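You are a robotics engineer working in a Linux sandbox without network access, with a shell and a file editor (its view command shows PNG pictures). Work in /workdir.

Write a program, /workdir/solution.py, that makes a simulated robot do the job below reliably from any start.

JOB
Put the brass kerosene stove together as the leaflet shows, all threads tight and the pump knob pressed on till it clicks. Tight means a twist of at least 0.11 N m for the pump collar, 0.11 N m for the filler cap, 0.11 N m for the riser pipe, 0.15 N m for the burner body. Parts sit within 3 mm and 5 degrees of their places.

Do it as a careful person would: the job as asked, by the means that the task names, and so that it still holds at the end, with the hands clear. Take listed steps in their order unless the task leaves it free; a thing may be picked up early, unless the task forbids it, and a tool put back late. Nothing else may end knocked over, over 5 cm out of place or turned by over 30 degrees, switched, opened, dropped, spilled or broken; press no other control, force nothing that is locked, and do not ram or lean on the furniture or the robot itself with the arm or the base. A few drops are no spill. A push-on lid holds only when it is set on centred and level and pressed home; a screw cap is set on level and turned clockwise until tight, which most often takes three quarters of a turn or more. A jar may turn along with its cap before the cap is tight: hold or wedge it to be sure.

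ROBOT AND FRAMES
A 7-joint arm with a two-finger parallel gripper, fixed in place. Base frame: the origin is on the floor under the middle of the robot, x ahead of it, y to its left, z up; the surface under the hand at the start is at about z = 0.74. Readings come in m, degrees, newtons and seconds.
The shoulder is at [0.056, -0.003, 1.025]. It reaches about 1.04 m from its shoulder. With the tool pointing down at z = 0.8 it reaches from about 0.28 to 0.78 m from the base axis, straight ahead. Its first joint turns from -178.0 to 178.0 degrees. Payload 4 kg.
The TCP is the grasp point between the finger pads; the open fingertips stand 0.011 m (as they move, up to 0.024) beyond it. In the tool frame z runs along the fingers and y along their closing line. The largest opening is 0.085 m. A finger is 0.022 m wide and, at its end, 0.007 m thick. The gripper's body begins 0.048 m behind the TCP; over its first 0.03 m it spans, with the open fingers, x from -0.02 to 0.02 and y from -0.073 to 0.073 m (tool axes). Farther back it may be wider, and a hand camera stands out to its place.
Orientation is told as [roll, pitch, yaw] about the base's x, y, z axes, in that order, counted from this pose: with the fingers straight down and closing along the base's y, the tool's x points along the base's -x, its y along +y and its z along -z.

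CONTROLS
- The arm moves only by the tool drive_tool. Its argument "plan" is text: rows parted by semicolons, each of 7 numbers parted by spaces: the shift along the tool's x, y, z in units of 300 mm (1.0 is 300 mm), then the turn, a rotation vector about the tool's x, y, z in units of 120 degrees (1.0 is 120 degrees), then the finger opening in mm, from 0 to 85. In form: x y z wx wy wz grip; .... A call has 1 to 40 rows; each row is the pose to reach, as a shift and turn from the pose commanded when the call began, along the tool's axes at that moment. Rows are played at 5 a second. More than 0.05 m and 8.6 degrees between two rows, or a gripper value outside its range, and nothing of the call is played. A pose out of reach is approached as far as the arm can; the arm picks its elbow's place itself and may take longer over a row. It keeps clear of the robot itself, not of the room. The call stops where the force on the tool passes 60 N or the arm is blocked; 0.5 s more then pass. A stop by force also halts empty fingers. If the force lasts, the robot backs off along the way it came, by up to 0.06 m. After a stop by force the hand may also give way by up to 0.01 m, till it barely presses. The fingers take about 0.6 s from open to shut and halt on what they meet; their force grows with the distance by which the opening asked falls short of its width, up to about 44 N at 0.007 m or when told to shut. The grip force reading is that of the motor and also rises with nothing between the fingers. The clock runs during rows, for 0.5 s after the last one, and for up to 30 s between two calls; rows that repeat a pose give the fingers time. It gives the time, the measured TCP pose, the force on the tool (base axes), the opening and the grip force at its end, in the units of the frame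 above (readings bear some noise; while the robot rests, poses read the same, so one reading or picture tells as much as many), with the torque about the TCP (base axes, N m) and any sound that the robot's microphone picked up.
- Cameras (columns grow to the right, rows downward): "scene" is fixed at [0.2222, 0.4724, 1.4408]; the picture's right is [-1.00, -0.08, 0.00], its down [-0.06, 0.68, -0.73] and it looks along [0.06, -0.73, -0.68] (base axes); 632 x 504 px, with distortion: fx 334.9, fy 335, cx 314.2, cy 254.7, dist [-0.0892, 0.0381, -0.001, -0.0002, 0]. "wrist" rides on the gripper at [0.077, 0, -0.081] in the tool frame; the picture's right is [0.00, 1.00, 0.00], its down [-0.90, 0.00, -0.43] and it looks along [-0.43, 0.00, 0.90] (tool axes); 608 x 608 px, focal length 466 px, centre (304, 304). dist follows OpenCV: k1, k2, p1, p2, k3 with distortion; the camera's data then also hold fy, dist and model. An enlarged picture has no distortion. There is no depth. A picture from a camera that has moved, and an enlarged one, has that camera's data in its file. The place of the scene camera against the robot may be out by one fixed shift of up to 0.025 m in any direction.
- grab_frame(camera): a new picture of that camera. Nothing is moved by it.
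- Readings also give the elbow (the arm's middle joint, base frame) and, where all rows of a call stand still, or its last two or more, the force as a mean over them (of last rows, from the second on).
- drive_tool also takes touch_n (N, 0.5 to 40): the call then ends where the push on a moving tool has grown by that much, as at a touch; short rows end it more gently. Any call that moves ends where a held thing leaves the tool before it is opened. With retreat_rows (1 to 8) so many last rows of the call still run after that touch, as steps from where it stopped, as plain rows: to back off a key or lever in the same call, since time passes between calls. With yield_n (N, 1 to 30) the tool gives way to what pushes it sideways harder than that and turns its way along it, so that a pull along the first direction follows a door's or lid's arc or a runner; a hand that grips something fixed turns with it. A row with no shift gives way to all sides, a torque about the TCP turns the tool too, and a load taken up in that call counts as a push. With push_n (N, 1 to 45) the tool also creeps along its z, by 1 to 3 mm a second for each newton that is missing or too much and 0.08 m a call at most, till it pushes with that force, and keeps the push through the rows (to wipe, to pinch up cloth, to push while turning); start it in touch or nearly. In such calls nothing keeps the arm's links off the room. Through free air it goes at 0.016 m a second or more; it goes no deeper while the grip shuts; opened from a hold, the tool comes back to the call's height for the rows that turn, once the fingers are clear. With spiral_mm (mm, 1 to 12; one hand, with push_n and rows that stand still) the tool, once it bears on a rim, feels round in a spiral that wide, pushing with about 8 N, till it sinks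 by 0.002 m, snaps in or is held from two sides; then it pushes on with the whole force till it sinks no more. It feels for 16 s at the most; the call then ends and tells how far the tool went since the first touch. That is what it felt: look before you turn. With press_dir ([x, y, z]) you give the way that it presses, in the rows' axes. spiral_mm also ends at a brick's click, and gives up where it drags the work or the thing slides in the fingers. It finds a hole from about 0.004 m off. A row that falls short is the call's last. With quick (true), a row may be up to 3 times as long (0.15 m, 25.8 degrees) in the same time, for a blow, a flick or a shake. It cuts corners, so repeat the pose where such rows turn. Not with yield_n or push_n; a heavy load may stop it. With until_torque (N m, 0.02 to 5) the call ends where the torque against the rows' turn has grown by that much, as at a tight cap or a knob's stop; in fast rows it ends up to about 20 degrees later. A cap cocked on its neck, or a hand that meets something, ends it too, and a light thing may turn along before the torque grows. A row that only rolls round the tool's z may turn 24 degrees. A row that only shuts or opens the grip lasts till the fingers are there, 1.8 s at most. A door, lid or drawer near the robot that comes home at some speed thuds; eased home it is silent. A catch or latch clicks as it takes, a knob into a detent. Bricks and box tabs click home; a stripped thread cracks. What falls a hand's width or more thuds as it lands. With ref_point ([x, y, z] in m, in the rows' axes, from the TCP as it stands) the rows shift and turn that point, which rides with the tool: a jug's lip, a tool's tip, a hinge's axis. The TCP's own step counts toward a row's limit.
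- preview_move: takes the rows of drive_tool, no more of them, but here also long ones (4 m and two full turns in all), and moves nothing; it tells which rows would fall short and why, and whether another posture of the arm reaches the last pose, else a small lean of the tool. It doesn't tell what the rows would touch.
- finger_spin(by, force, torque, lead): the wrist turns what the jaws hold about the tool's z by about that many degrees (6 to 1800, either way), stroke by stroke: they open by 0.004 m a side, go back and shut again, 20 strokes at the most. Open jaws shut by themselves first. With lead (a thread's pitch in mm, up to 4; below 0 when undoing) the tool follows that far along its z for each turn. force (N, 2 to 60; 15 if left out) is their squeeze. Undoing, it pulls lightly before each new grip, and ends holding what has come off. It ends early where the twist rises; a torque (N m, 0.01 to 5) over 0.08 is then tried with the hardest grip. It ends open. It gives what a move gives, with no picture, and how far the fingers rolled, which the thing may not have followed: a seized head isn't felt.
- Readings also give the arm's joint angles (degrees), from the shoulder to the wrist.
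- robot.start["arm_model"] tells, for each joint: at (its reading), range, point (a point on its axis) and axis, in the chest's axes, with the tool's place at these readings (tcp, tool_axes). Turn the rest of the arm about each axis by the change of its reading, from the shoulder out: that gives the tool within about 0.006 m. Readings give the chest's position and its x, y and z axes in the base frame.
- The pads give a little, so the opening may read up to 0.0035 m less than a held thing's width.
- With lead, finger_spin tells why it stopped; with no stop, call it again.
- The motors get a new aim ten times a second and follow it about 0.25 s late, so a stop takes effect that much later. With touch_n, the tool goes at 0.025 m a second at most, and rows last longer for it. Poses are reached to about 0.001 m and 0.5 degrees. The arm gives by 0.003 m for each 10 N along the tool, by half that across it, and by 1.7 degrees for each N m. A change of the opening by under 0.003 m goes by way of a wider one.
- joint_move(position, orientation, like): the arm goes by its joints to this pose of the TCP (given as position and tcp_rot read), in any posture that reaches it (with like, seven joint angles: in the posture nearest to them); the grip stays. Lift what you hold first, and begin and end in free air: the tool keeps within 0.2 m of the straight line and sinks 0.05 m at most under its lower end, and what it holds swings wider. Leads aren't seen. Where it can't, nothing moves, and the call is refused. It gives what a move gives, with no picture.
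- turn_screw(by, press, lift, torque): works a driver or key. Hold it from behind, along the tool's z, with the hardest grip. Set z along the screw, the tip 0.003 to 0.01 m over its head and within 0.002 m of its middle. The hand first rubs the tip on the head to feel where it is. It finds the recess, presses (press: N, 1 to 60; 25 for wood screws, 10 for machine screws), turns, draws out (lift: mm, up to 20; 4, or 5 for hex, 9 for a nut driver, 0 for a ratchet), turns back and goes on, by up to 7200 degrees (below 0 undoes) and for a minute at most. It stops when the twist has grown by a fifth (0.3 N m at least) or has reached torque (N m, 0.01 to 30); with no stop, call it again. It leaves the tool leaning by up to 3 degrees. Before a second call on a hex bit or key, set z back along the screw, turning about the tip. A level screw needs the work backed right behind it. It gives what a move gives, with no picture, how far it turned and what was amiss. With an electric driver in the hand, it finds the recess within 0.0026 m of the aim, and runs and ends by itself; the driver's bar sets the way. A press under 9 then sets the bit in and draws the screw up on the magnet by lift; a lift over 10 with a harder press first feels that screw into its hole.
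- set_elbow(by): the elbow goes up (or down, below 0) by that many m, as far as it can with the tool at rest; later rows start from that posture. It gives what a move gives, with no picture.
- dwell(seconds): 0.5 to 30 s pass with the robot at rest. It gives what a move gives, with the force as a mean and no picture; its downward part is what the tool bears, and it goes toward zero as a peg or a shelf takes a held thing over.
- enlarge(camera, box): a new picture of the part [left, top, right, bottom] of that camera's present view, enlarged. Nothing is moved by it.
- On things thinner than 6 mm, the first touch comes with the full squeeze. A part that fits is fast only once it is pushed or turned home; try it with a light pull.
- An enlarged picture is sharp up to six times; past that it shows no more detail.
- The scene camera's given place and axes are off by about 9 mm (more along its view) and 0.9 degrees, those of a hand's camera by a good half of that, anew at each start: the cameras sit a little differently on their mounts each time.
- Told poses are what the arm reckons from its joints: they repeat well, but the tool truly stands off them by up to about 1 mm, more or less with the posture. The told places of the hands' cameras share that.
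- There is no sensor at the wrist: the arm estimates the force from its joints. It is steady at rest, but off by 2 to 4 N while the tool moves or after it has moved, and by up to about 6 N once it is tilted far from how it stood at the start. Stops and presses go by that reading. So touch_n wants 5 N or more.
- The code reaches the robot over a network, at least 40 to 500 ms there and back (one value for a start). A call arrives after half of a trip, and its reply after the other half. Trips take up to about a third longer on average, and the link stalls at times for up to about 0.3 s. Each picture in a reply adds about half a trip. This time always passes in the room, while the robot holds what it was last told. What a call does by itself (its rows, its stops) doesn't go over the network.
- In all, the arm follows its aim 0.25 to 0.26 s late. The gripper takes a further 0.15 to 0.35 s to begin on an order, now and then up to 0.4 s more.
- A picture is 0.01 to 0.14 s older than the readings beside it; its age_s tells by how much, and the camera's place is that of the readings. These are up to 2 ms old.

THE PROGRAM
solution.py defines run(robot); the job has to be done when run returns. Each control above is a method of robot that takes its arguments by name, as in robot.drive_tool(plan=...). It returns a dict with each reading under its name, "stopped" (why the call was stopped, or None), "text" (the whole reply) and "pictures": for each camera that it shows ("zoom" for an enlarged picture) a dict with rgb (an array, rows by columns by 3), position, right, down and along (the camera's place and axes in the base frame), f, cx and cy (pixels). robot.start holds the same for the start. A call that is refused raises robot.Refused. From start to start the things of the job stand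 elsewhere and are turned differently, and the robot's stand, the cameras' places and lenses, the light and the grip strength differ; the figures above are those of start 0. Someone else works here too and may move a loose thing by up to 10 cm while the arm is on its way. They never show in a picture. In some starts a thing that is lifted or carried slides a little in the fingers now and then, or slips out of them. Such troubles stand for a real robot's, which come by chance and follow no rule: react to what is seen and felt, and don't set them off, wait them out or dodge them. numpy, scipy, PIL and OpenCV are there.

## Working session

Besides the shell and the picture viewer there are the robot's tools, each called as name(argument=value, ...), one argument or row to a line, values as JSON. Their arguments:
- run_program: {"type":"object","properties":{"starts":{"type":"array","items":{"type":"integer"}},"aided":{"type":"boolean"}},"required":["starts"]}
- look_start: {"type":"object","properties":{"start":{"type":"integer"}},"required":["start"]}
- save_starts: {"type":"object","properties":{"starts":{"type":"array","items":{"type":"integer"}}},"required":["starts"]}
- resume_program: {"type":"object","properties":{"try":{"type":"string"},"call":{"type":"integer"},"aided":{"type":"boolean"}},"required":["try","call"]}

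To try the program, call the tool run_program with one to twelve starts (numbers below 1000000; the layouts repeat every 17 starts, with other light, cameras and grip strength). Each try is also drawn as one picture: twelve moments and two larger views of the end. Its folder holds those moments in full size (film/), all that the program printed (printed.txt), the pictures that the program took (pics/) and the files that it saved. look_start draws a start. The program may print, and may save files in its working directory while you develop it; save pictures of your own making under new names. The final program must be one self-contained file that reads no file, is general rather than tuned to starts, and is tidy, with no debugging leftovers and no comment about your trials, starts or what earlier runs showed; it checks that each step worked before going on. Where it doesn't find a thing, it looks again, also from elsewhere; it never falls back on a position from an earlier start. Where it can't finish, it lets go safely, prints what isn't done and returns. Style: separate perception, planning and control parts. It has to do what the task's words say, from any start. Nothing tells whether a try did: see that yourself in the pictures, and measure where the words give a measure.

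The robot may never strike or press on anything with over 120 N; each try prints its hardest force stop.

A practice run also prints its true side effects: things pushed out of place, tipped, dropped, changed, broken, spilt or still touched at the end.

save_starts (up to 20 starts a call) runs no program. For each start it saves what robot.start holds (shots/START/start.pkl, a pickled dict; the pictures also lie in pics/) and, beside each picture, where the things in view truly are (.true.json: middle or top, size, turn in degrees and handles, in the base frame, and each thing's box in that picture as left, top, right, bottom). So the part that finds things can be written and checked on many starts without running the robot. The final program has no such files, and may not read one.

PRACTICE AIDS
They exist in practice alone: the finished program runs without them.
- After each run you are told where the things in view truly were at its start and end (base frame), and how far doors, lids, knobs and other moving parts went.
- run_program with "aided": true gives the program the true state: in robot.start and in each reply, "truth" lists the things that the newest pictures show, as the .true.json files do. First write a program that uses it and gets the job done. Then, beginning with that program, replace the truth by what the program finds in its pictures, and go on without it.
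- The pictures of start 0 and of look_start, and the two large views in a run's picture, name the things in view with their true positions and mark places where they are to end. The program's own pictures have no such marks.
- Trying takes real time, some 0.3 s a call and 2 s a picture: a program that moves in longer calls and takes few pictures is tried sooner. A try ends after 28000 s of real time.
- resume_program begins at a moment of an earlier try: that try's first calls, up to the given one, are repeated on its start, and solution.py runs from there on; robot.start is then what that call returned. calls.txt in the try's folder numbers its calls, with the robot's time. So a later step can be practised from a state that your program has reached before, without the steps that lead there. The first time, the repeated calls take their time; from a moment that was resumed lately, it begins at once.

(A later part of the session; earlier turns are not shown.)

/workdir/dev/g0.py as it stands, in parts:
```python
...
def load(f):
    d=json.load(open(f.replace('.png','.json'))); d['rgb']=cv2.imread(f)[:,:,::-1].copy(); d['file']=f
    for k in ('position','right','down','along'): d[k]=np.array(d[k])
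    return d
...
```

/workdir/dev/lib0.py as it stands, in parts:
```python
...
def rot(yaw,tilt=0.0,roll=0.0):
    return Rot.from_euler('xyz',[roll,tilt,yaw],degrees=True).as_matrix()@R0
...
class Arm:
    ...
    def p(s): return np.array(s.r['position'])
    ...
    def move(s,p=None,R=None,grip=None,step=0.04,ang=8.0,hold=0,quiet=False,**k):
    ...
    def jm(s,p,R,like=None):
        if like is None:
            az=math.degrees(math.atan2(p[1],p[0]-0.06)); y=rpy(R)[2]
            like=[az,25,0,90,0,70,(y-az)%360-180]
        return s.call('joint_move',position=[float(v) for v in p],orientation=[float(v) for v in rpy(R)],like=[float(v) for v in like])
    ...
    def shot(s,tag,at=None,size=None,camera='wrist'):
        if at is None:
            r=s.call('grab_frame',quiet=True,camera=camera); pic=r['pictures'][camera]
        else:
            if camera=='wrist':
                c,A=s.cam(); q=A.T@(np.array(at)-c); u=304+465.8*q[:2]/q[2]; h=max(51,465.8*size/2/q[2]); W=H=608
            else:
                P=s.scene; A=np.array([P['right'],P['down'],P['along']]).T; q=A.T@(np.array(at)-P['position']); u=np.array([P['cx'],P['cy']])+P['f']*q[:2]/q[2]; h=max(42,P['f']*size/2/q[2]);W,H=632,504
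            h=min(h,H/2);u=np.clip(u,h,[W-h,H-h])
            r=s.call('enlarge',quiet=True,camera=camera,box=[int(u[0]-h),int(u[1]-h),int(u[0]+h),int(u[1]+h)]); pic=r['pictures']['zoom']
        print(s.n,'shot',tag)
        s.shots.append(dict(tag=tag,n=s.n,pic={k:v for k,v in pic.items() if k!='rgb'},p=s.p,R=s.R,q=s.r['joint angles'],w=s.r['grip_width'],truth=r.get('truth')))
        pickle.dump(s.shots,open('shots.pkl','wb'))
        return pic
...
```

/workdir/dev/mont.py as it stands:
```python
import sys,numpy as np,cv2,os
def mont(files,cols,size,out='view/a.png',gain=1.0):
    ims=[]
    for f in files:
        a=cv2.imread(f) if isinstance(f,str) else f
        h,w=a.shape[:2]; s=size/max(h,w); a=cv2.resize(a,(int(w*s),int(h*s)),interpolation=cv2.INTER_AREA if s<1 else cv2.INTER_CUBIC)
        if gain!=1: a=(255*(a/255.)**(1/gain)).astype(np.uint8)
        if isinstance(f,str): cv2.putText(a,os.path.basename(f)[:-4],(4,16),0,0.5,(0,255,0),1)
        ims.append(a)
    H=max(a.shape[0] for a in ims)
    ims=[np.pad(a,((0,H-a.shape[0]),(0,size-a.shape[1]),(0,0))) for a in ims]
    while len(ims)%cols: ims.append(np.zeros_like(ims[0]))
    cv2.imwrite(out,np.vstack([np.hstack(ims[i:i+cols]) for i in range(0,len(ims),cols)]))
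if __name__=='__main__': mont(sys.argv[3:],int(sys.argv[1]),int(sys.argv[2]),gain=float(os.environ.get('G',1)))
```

View /workdir/view/wr0.png

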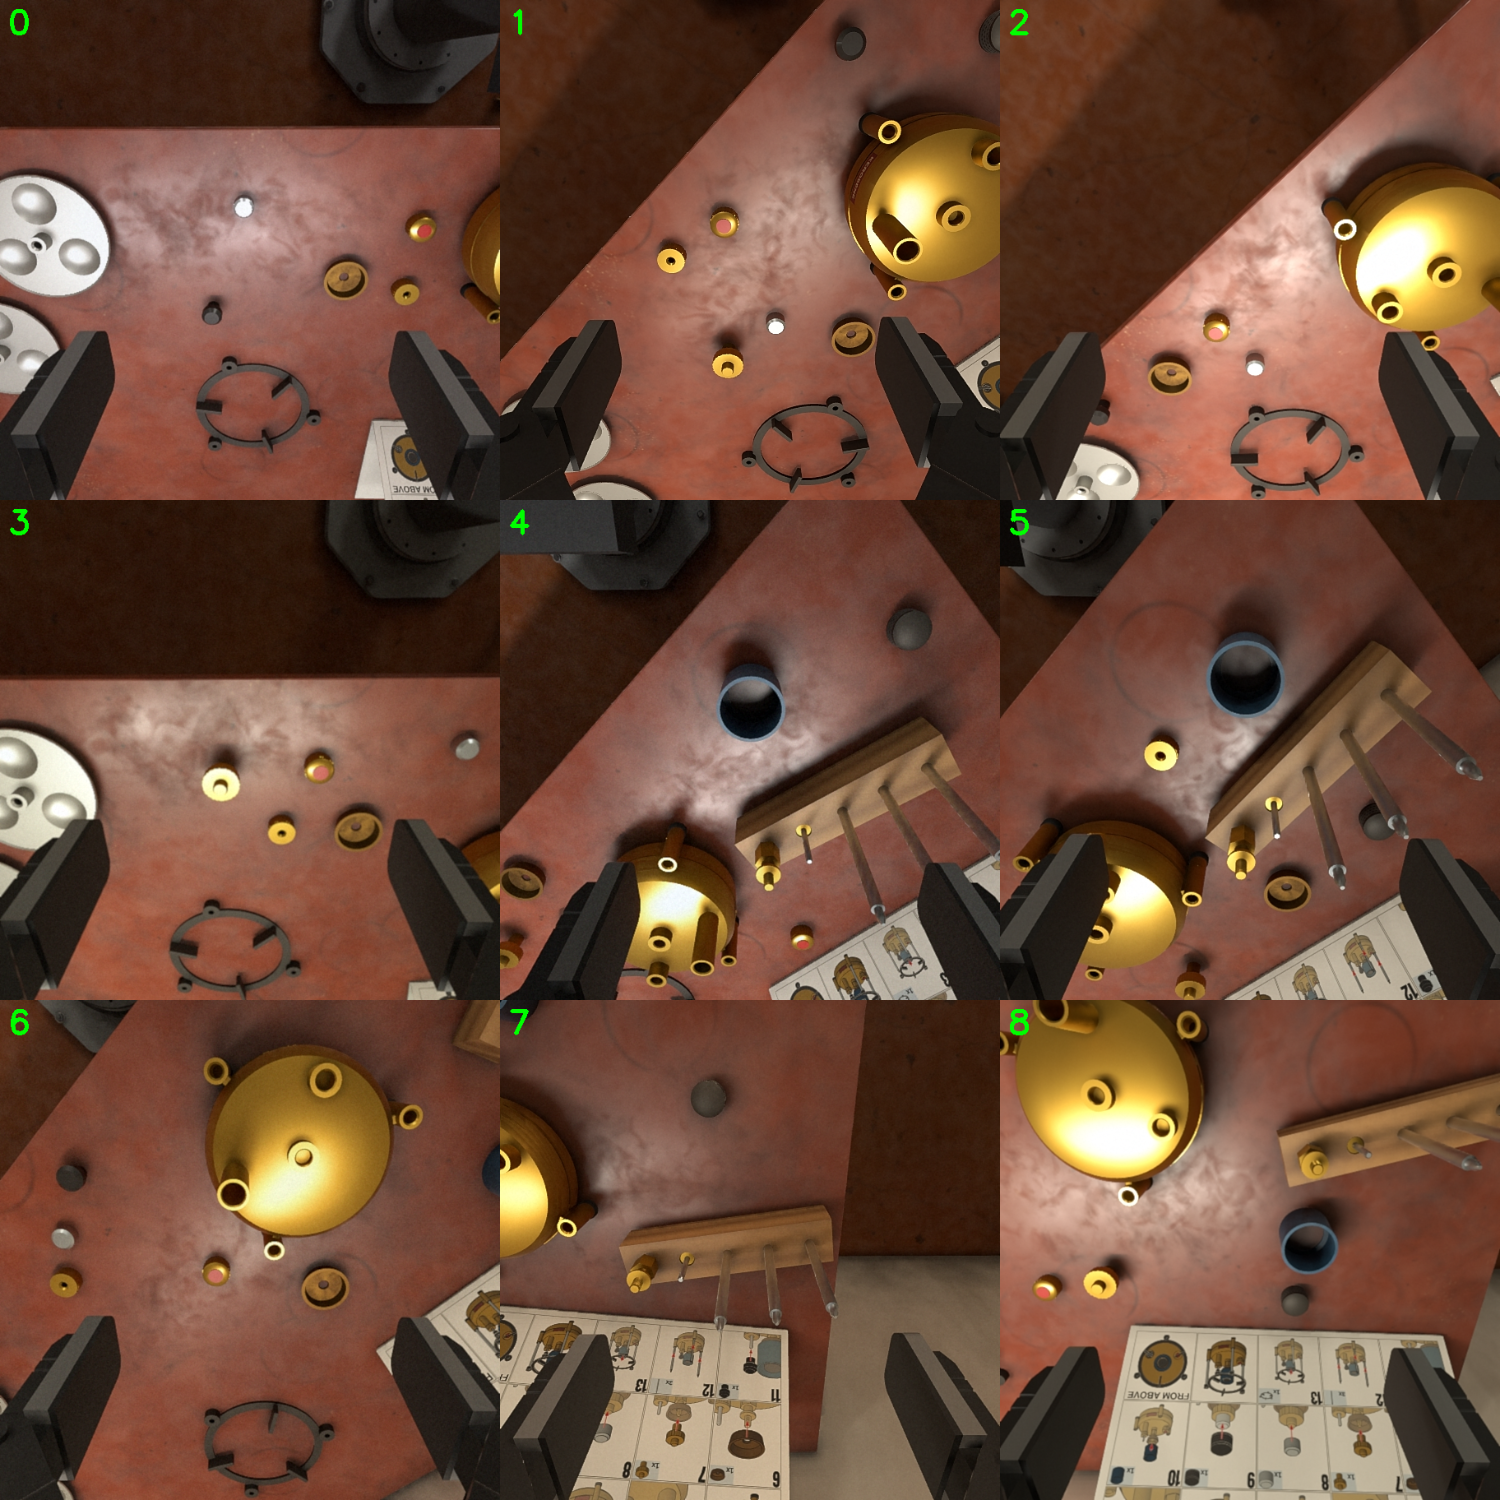

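```bash
cd /workdir && D=runs/013_start9/pics; G=1.3 python3 dev/mont.py 3 608 $D/221_wrist.png $D/223_wrist.png $D/226_wrist.png $D/228_wrist.png $D/230_wrist.png $D/233_wrist.png; cp view/a.png view/b.png; D=runs/005_start9/pics; python3 dev/mont.py 5 380 $D/0[2-9]?_zoom.png
```

```text
(no output)
```

View /workdir/view/b.png

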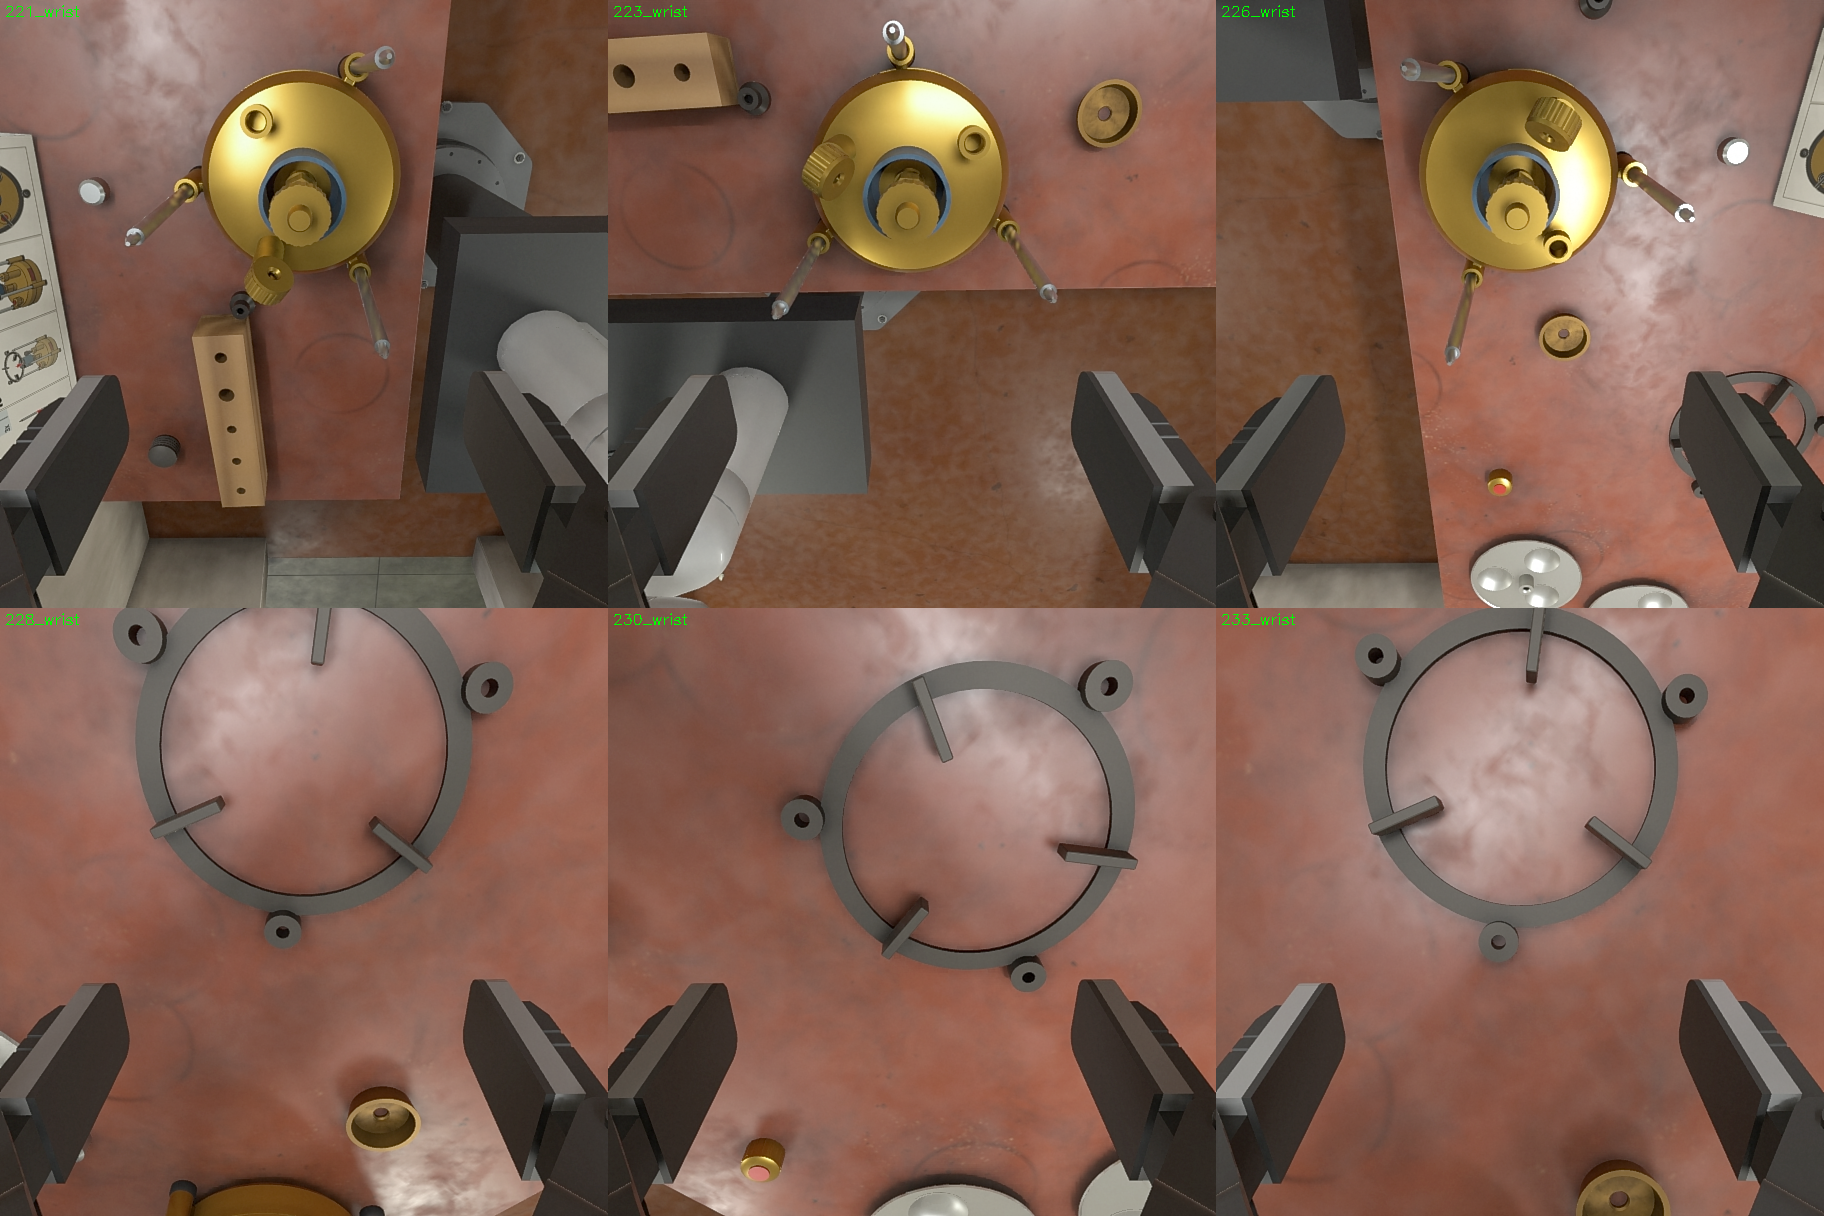

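View /workdir/view/a.png

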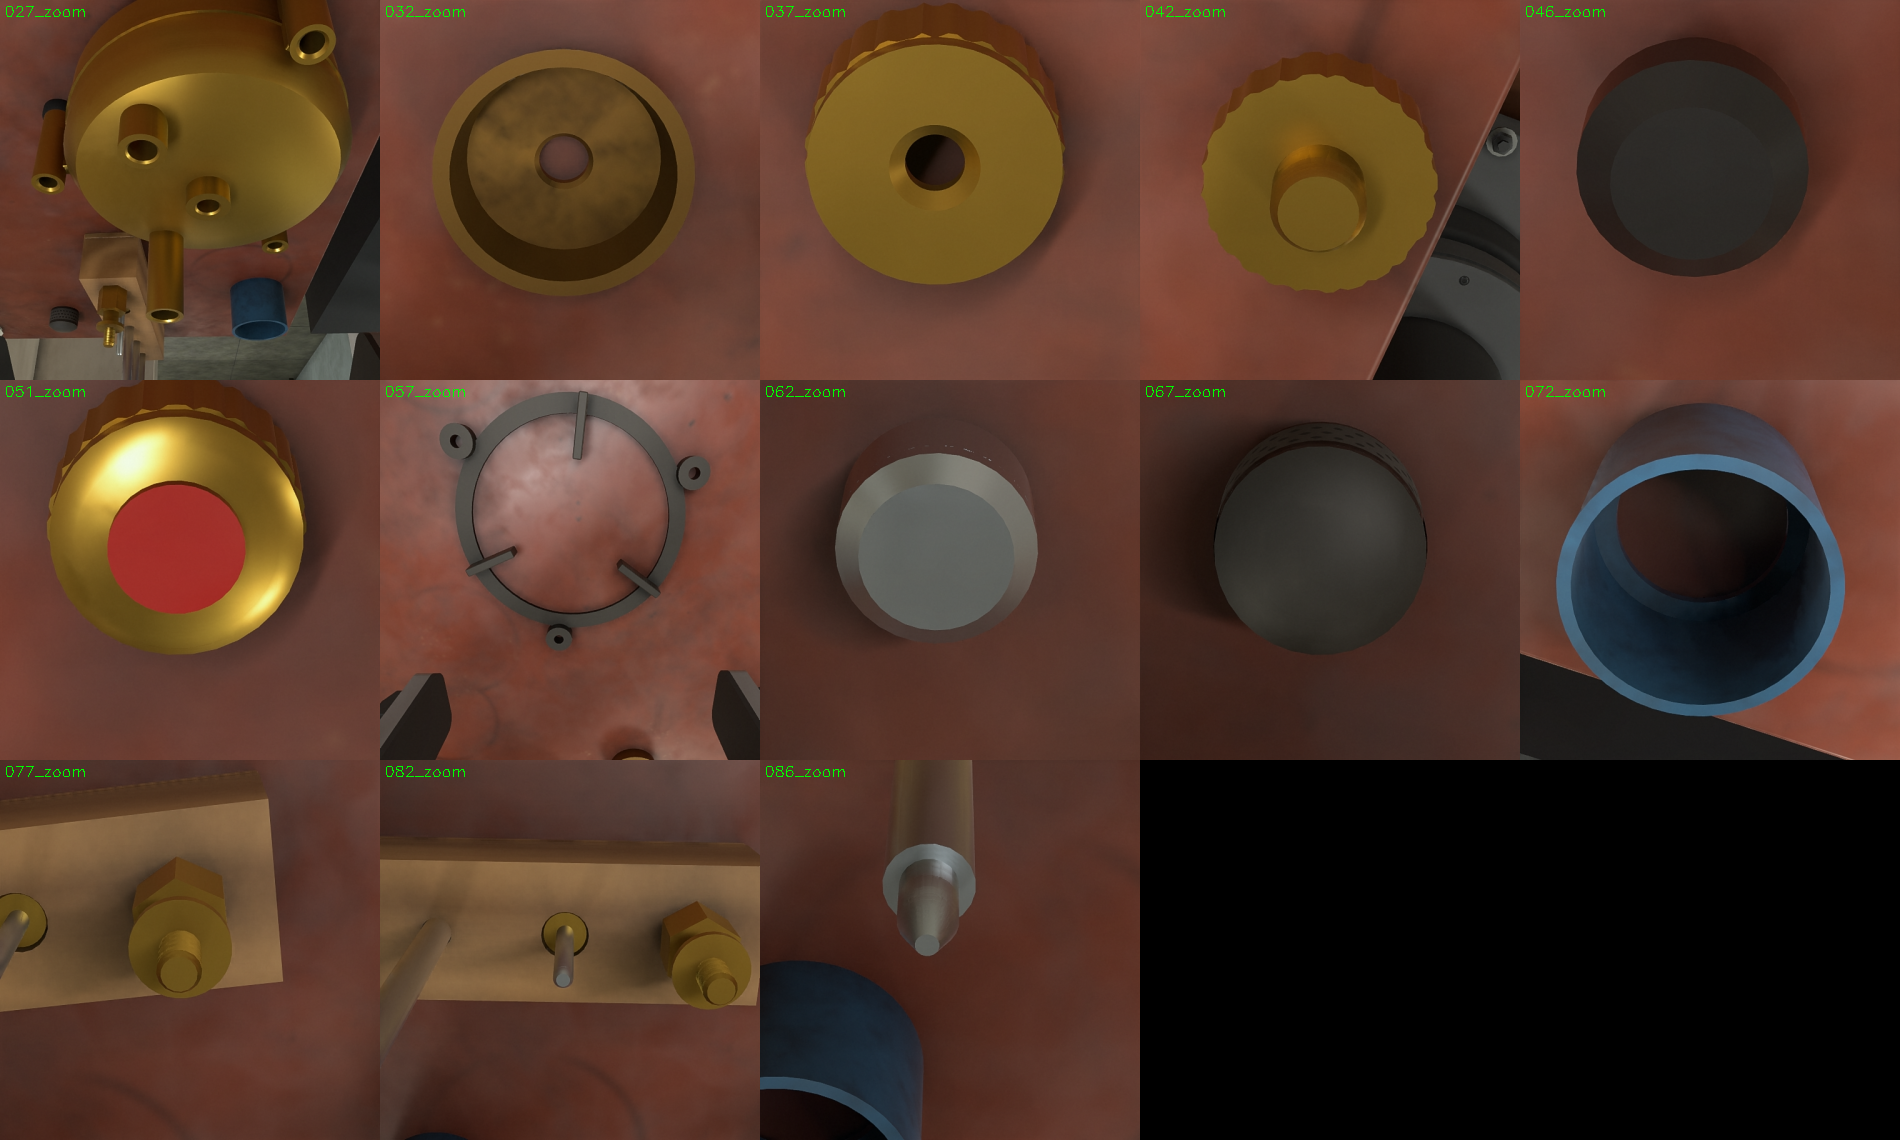

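View /workdir/view/sc0.png

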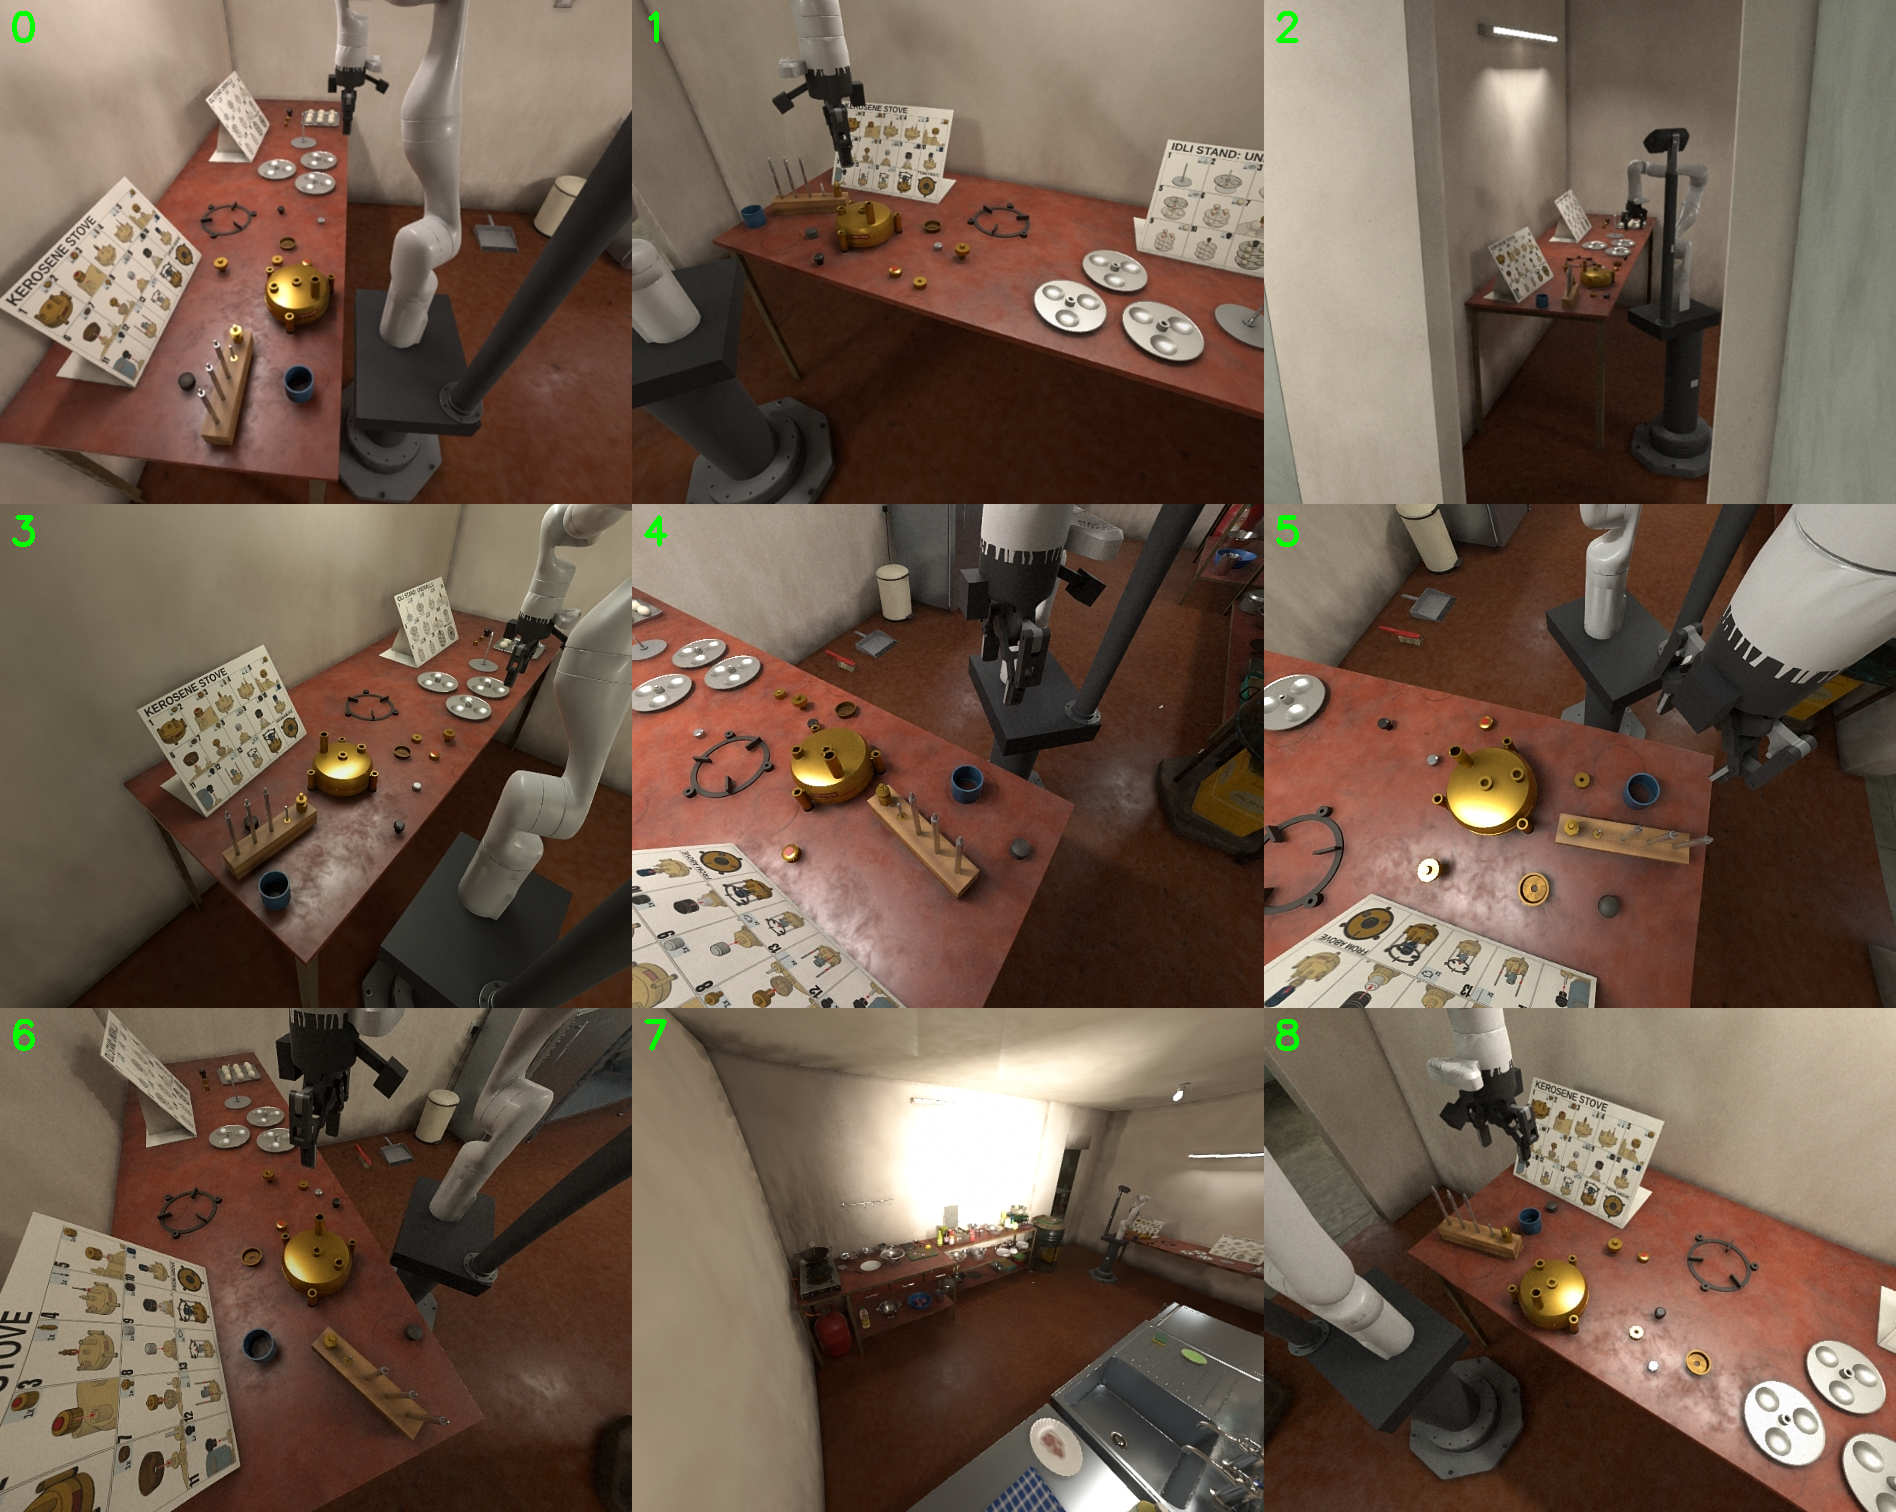

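```bash
cd /workdir && python3 - <<'E'
import pickle,numpy as np
for s in range(17):
    d=pickle.load(open(f'shots/{s}/start.pkl','rb')); m=d['arm_model']; P=np.array(m['point'])
    print(s,d['position'],d['chest position'],P[0],np.round([np.linalg.norm(P[3]-P[1]),np.linalg.norm(P[5]-P[3]),np.linalg.norm(m['tcp']-P[5])],3),np.round(d['pictures']['scene']['position'],2),d['pictures']['wrist']['f'],d['pictures']['wrist']['cx'],[k for k in d['pictures']['wrist'] if k not in ('rgb','position','right','down','along','f','cx','cy')])
E
```

```text
0 [0.2159, -0.406, 1.0845] [-0.0001, 0.0, 1.0247] [ 0.06    0.     -0.1284] [0.421 0.314 0.31 ] [0.22 0.47 1.44] 465.8 304.0 ['age_s']
1 [0.4739, 0.0108, 1.0482] [-0.0, -0.0001, 1.0248] [ 0.06    0.     -0.1284] [0.421 0.314 0.31 ] [ 0.41 -0.62  1.28] 465.8 304.0 ['age_s']
2 [0.4666, -0.035, 1.0321] [-0.0, -0.0, 1.0248] [ 0.06    0.     -0.1284] [0.421 0.314 0.31 ] [-1.97  1.8   1.83] 465.8 304.0 ['age_s']
3 [0.2207, -0.4032, 1.0249] [0.0, -0.0001, 1.0247] [ 0.06    0.     -0.1284] [0.421 0.314 0.31 ] [0.07 0.48 1.44] 465.8 304.0 ['age_s']
4 [0.263, 0.3395, 1.0356] [0.0001, -0.0001, 1.0247] [ 0.06    0.     -0.1284] [0.421 0.314 0.31 ] [0.4  0.63 1.28] 465.8 304.0 ['age_s']
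5 [0.2396, 0.4332, 1.008] [-0.0, 0.0, 1.0247] [ 0.06    0.     -0.1284] [0.421 0.314 0.31 ] [0.39 0.49 1.27] 465.8 304.0 ['age_s']
6 [0.3462, 0.3022, 1.0461] [-0.0001, 0.0001, 1.0249] [ 0.06    0.     -0.1284] [0.421 0.314 0.31 ] [0.23 0.63 1.27] 465.8 304.0 ['age_s']
7 [0.4546, 0.0677, 1.0836] [-0.0, -0.0, 1.0249] [ 0.06    0.     -0.1284] [0.421 0.314 0.31 ] [-4.19 -1.52  2.14] 465.8 304.0 ['age_s']
8 [0.4101, -0.127, 1.0874] [0.0001, 0.0001, 1.025] [ 0.06    0.     -0.1284] [0.421 0.314 0.31 ] [ 0.07 -0.49  1.44] 465.8 304.0 ['age_s']
9 [0.4598, -0.0044, 1.1088] [0.0001, 0.0001, 1.025] [ 0.06    0.     -0.1284] [0.421 0.314 0.31 ] [ 0.08 -0.49  1.28] 465.8 304.0 ['age_s']
10 [0.4299, 0.163, 1.0333] [-0.0001, 0.0001, 1.0249] [ 0.06    0.     -0.1284] [0.421 0.314 0.31 ] [0.07 0.64 1.44] 465.8 304.0 ['age_s']
11 [0.2922, -0.3548, 1.0313] [-0.0, 0.0002, 1.0249] [ 0.06    0.     -0.1284] [0.421 0.314 0.31 ] [0.23 0.47 1.44] 465.8 304.0 ['age_s']
12 [0.2216, -0.3041, 1.1027] [0.0, -0.0002, 1.0249] [ 0.06    0.     -0.1284] [0.421 0.314 0.31 ] [ 0.4  -0.64  1.43] 465.8 304.0 ['age_s']
13 [0.5371, -0.0834, 1.0247] [0.0001, 0.0001, 1.0247] [ 0.06    0.     -0.1284] [0.421 0.314 0.31 ] [-1.   -3.91  1.79] 465.8 304.0 ['age_s']
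14 [0.265, 0.3762, 1.0204] [-0.0001, -0.0001, 1.0249] [ 0.06    0.     -0.1284] [0.421 0.314 0.31 ] [ 0.23 -0.47  1.45] 465.8 304.0 ['age_s']
15 [0.4281, 0.1664, 1.0738] [-0.0001, -0.0001, 1.0248] [ 0.06    0.     -0.1284] [0.421 0.314 0.31 ] [0.07 0.49 1.28] 465.8 304.0 ['age_s']
16 [0.4795, 0.1997, 1.0294] [-0.0001, 0.0, 1.0248] [ 0.06    0.     -0.1284] [0.421 0.314 0.31 ] [ 0.24 -0.62  1.45] 465.8 304.0 ['age_s']
```

```bash
cd /workdir && cat > dev/e7.py <<'E'

def run(robot):
    a=Arm(robot); a.lax=True
    def P(az,r,z): return np.array([0.06+r*math.cos(math.radians(az)),r*math.sin(math.radians(az)),z])
    a.move(a.p+[0,0,1.15-a.p[2]],quiet=True)
    a.jm(P(-60,0.36,1.15),rot(120,25))
    for az in (-60,-22,16,54,92):
        a.move(P(az,0.36,1.15),rot(az+180,25),quiet=True); a.shot('s')
    for az in (85,57,29,1,-27,-55):
        a.move(P(az,0.58,1.15),rot(az+180,35),quiet=True); a.shot('s')
    print(a.r['joint angles'])
E
cat dev/lib0.py dev/e7.py | sed "s/print(s.n,'shot',tag)/pass/" > solution.py
```

```text
(no output)
```

run_program(
  starts=[170,171,172,173],
  aided=true,
)

```text
start 170: the program ran to its end; ended at 34 s after 24 calls; force stops 0; side effects: none; picture: runs/014_start170/film.png
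truly, at the start (base frame, m): stove tank middle [0.318, -0.063, 0.803], turned 176.0 degrees; pump rod middle [0.429, 0.131, 0.79], turned -89.0 degrees; spirit cup middle [0.375, -0.29, 0.747], turned 86.0 degrees; burner thimble middle [0.28, -0.415, 0.748], turned -143.0 degrees; flame cap middle [0.527, 0.177, 0.752], turned 168.0 degrees; wind shield middle [0.285, 0.165, 0.765], turned -163.0 degrees; stove leg middle [0.428, 0.176, 0.835], turned -89.0 degrees; stove leg middle [0.427, 0.221, 0.835], turned -89.0 degrees; stove leg middle [0.426, 0.266, 0.835], turned -89.0 degrees; pan ring middle [0.611, -0.411, 0.75], turned 50.0 degrees; filler cap middle [0.306, -0.208, 0.75], turned 53.0 degrees; riser pipe middle [0.429, 0.086, 0.809], turned -89.0 degrees; pump collar middle [0.393, -0.212, 0.748], turned 27.0 degrees; burner body middle [0.547, -0.168, 0.761], turned -3.0 degrees; pump knob middle [0.421, -0.457, 0.753], turned 16.0 degrees; peg block middle [0.428, 0.176, 0.764], turned 91.0 degrees
truly, at the end (base frame, m): stove tank middle [0.318, -0.063, 0.803], turned 176.0 degrees; pump rod middle [0.429, 0.131, 0.79], turned -89.0 degrees; spirit cup middle [0.375, -0.29, 0.747], turned 86.0 degrees; burner thimble middle [0.28, -0.415, 0.748], turned -143.0 degrees; flame cap middle [0.527, 0.177, 0.752], turned 168.0 degrees; wind shield middle [0.285, 0.165, 0.765], turned -163.0 degrees; stove leg middle [0.428, 0.176, 0.835], turned -89.0 degrees; stove leg middle [0.427, 0.221, 0.835], turned -89.0 degrees; stove leg middle [0.426, 0.266, 0.835], turned -89.0 degrees; pan ring middle [0.611, -0.411, 0.75], turned 50.0 degrees; filler cap middle [0.306, -0.208, 0.75], turned 53.0 degrees; riser pipe middle [0.429, 0.086, 0.809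], turned -89.0 degrees; pump collar middle [0.393, -0.212, 0.748], turned 27.0 degrees; burner body middle [0.547, -0.168, 0.761], turned -3.0 degrees; pump knob middle [0.421, -0.457, 0.753], turned 16.0 degrees
2 joint_move 2.7s 9.2 [0.2397, -0.3118, 1.1499] [-0.2, 25.2, 120.0] [0.7, 0.5, -1.6] [0.02, 0.06, -0.14] 0.0853 0.0 2 []
11 drive_tool 0.7s 19.1 [0.1082, 0.341, 1.1499] [0.1, 25.2, -98.1] [1.0, -0.6, -0.3] [0.06, 0.09, 0.19] 0.0853 0.2 75 ["out of reach, approached as far as the arm can: row 5 (row 5: the arm would meet the robot's body; short by 0.024 m and 4.0 degrees)"]
23 drive_tool 0.8s 33.6 [0.4453, -0.4114, 1.1503] [-0.1, 35.2, 133.2] [-0.4, -1.5, -0.2] [0.3, -0.1, 0.25] 0.0853 0.0 42 ['out of reach, approached as far as the arm can: row 6 (row 6: joint 1 at its end (1 is at the shoulder); short by 0.013 m and 1.0 degrees)']
[-175.5, -33.2, -86.3, 85.1, -56.3, 69.1, 42.1]

start 171: the program crashed; ended at 2 s after 2 calls; force stops 0; side effects: none; picture: runs/014_start171/film.png
truly, at the start (base frame, m): stove tank middle [0.505, 0.186, 0.803], turned -49.0 degrees; pump rod middle [0.422, 0.379, 0.79], turned -18.0 degrees; spirit cup middle [0.698, 0.139, 0.747], turned -117.0 degrees; burner thimble middle [0.677, 0.042, 0.748], turned 29.0 degrees; flame cap middle [0.364, 0.239, 0.752], turned 64.0 degrees; wind shield middle [0.205, 0.38, 0.765], turned 41.0 degrees; stove leg middle [0.38, 0.393, 0.835], turned -18.0 degrees; stove leg middle [0.337, 0.407, 0.835], turned -18.0 degrees; stove leg middle [0.294, 0.421, 0.835], turned -18.0 degrees; pan ring middle [0.909, 0.088, 0.75], turned 12.0 degrees; filler cap middle [0.543, -0.016, 0.75], turned 78.0 degrees; riser pipe middle [0.465, 0.366, 0.809], turned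 -18.0 degrees; pump collar middle [0.585, -0.077, 0.748], turned 69.0 degrees; burner body middle [0.721, -0.017, 0.761], turned -19.0 degrees; pump knob middle [0.373, 0.101, 0.753], turned -139.0 degrees; peg block middle [0.38, 0.393, 0.764], turned 162.0 degrees
truly, at the end (base frame, m): stove tank middle [0.505, 0.186, 0.803], turned -49.0 degrees; pump rod middle [0.422, 0.379, 0.79], turned -18.0 degrees; spirit cup middle [0.698, 0.139, 0.747], turned -117.0 degrees; burner thimble middle [0.677, 0.042, 0.748], turned 29.0 degrees; flame cap middle [0.364, 0.239, 0.752], turned 64.0 degrees; wind shield middle [0.205, 0.38, 0.765], turned 41.0 degrees; stove leg middle [0.38, 0.393, 0.835], turned -18.0 degrees; stove leg middle [0.337, 0.407, 0.835], turned -18.0 degrees; stove leg middle [0.294, 0.421, 0.835], turned -18.0 degrees; pan ring middle [0.909, 0.088, 0.75], turned 12.0 degrees; filler cap middle [0.543, -0.016, 0.75], turned 78.0 degrees; riser pipe middle [0.465, 0.366, 0.809], turned -18.0 degrees; pump collar middle [0.585, -0.077, 0.748], turned 69.0 degrees; burner body middle [0.721, -0.017, 0.761], turned -19.0 degrees; pump knob middle [0.373, 0.101, 0.753], turned -139.0 degrees; peg block middle [0.38, 0.393, 0.764], turned 162.0 degrees
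Traceback (most recent call last):
  File "solution.py", line 70, in run
    a.jm(P(-60,0.36,1.15),rot(120,25))
    ~~~~^^^^^^^^^^^^^^^^^^^^^^^^^^^^^^
  File "solution.py", line 45, in jm
    return s.call('joint_move',position=[float(v) for v in p],orientation=[float(v) for v in rpy(R)],like=[float(v) for v in like])
           ~~~~~~^^^^^^^^^^^^^^^^^^^^^^^^^^^^^^^^^^^^^^^^^^^^^^^^^^^^^^^^^^^^^^^^^^^^^^^^^^^^^^^^^^^^^^^^^^^^^^^^^^^^^^^^^^^^^^^^^^
  File "solution.py", line 14, in call
    r=getattr(s.robot,name)(**k); s.n+=1
Refused: it found no way there; nothing moved

start 172: the program crashed; ended at 1 s after 2 calls; force stops 0; side effects: none; picture: runs/014_start172/film.png
truly, at the start (base frame, m): stove tank middle [0.564, 0.142, 0.803], turned 99.0 degrees; pump rod middle [0.443, 0.35, 0.79], turned -39.0 degrees; flame cap middle [0.34, 0.212, 0.752], turned 168.0 degrees; wind shield middle [0.415, 0.53, 0.765], turned -35.0 degrees; stove leg middle [0.408, 0.378, 0.835], turned -39.0 degrees; stove leg middle [0.373, 0.406, 0.835], turned -39.0 degrees; stove leg middle [0.338, 0.434, 0.835], turned -39.0 degrees; pan ring middle [0.882, 0.023, 0.75], turned -59.0 degrees; riser pipe middle [0.478, 0.321, 0.809], turned -39.0 degrees; pump collar middle [0.39, 0.26, 0.748], turned 92.0 degrees; burner body middle [0.799, 0.176, 0.761], turned -48.0 degrees; peg block middle [0.408, 0.378, 0.764], turned 141.0 degrees
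truly, at the end (base frame, m): stove tank middle [0.564, 0.142, 0.803], turned 99.0 degrees; pump rod middle [0.443, 0.35, 0.79], turned -39.0 degrees; spirit cup middle [0.737, -0.129, 0.747], turned -131.0 degrees; flame cap middle [0.34, 0.212, 0.752], turned 168.0 degrees; wind shield middle [0.415, 0.53, 0.765], turned -35.0 degrees; stove leg middle [0.408, 0.378, 0.835], turned -39.0 degrees; stove leg middle [0.373, 0.406, 0.835], turned -39.0 degrees; stove leg middle [0.338, 0.434, 0.835], turned -39.0 degrees; pan ring middle [0.882, 0.023, 0.75], turned -59.0 degrees; filler cap middle [0.664, -0.07, 0.75], turned 12.0 degrees; riser pipe middle [0.478, 0.321, 0.809], turned -39.0 degrees; pump collar middle [0.39, 0.26, 0.748], turned 92.0 degrees; burner body middle [0.799, 0.176, 0.761], turned -48.0 degrees; peg block middle [0.408, 0.378, 0.764], turned 141.0 degrees
Traceback (most recent call last):
  File "solution.py", line 70, in run
    a.jm(P(-60,0.36,1.15),rot(120,25))
    ~~~~^^^^^^^^^^^^^^^^^^^^^^^^^^^^^^
  File "solution.py", line 45, in jm
    return s.call('joint_move',position=[float(v) for v in p],orientation=[float(v) for v in rpy(R)],like=[float(v) for v in like])
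           ~~~~~~^^^^^^^^^^^^^^^^^^^^^^^^^^^^^^^^^^^^^^^^^^^^^^^^^^^^^^^^^^^^^^^^^^^^^^^^^^^^^^^^^^^^^^^^^^^^^^^^^^^^^^^^^^^^^^^^^^
  File "solution.py", line 14, in call
    r=getattr(s.robot,name)(**k); s.n+=1
Refused: it found no way there; nothing moved

start 173: the program ran to its end; ended at 40 s after 24 calls; force stops 0; side effects: none; picture: runs/014_start173/film.png
truly, at the start (base frame, m): stove tank middle [0.504, -0.101, 0.803], turned 39.0 degrees; pump rod middle [0.475, 0.141, 0.79], turned -96.0 degrees; spirit cup middle [0.419, -0.284, 0.747], turned -80.0 degrees; burner thimble middle [0.316, -0.185, 0.748], turned 3.0 degrees; flame cap middle [0.556, 0.185, 0.752], turned 128.0 degrees; wind shield middle [0.38, 0.273, 0.765], turned -85.0 degrees; stove leg middle [0.479, 0.185, 0.835], turned -96.0 degrees; stove leg middle [0.484, 0.23, 0.835], turned -96.0 degrees; stove leg middle [0.489, 0.275, 0.835], turned -96.0 degrees; pan ring middle [0.644, -0.427, 0.75], turned 163.0 degrees; filler cap middle [0.34, -0.333, 0.75], turned 55.0 degrees; riser pipe middle [0.47, 0.096, 0.809], turned -96.0 degrees; pump collar middle [0.42, -0.371, 0.748], turned 126.0 degrees; burner body middle [0.346, -0.435, 0.761], turned 173.0 degrees; pump knob middle [0.28, -0.034, 0.753], turned -12.0 degrees
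truly, at the end (base frame, m): stove tank middle [0.504, -0.101, 0.803], turned 39.0 degrees; pump rod middle [0.475, 0.141, 0.79], turned -96.0 degrees; spirit cup middle [0.419, -0.284, 0.747], turned -80.0 degrees; burner thimble middle [0.316, -0.185, 0.748], turned 3.0 degrees; flame cap middle [0.556, 0.185, 0.752], turned 128.0 degrees; wind shield middle [0.38, 0.273, 0.765], turned -85.0 degrees; stove leg middle [0.479, 0.185, 0.835], turned -96.0 degrees; stove leg middle [0.484, 0.23, 0.835], turned -96.0 degrees; stove leg middle [0.489, 0.275, 0.835], turned -96.0 degrees; pan ring middle [0.644, -0.427, 0.75], turned 163.0 degrees; filler cap middle [0.34, -0.333, 0.75], turned 55.0 degrees; riser pipe middle [0.47, 0.096, 0.809], turned -96.0 degrees; pump collar middle [0.42, -0.371, 0.748], turned 126.0 degrees; burner body middle [0.346, -0.435, 0.761], turned 173.0 degrees; pump knob middle [0.28, -0.034, 0.753], turned -12.0 degrees; idli plate middle [0.37, -0.652, 0.754], turned -90.0 degrees
2 joint_move 2.1s 8.2 [0.2399, -0.3121, 1.1503] [0.1, 24.9, 119.8] [-0.1, 0.9, -1.3] [-0.31, -0.11, 0.05] 0.0852 0.1 1 []
[-46.3, 12.3, 11.6, 83.6, -4.9, 49.6, 3.8]
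```

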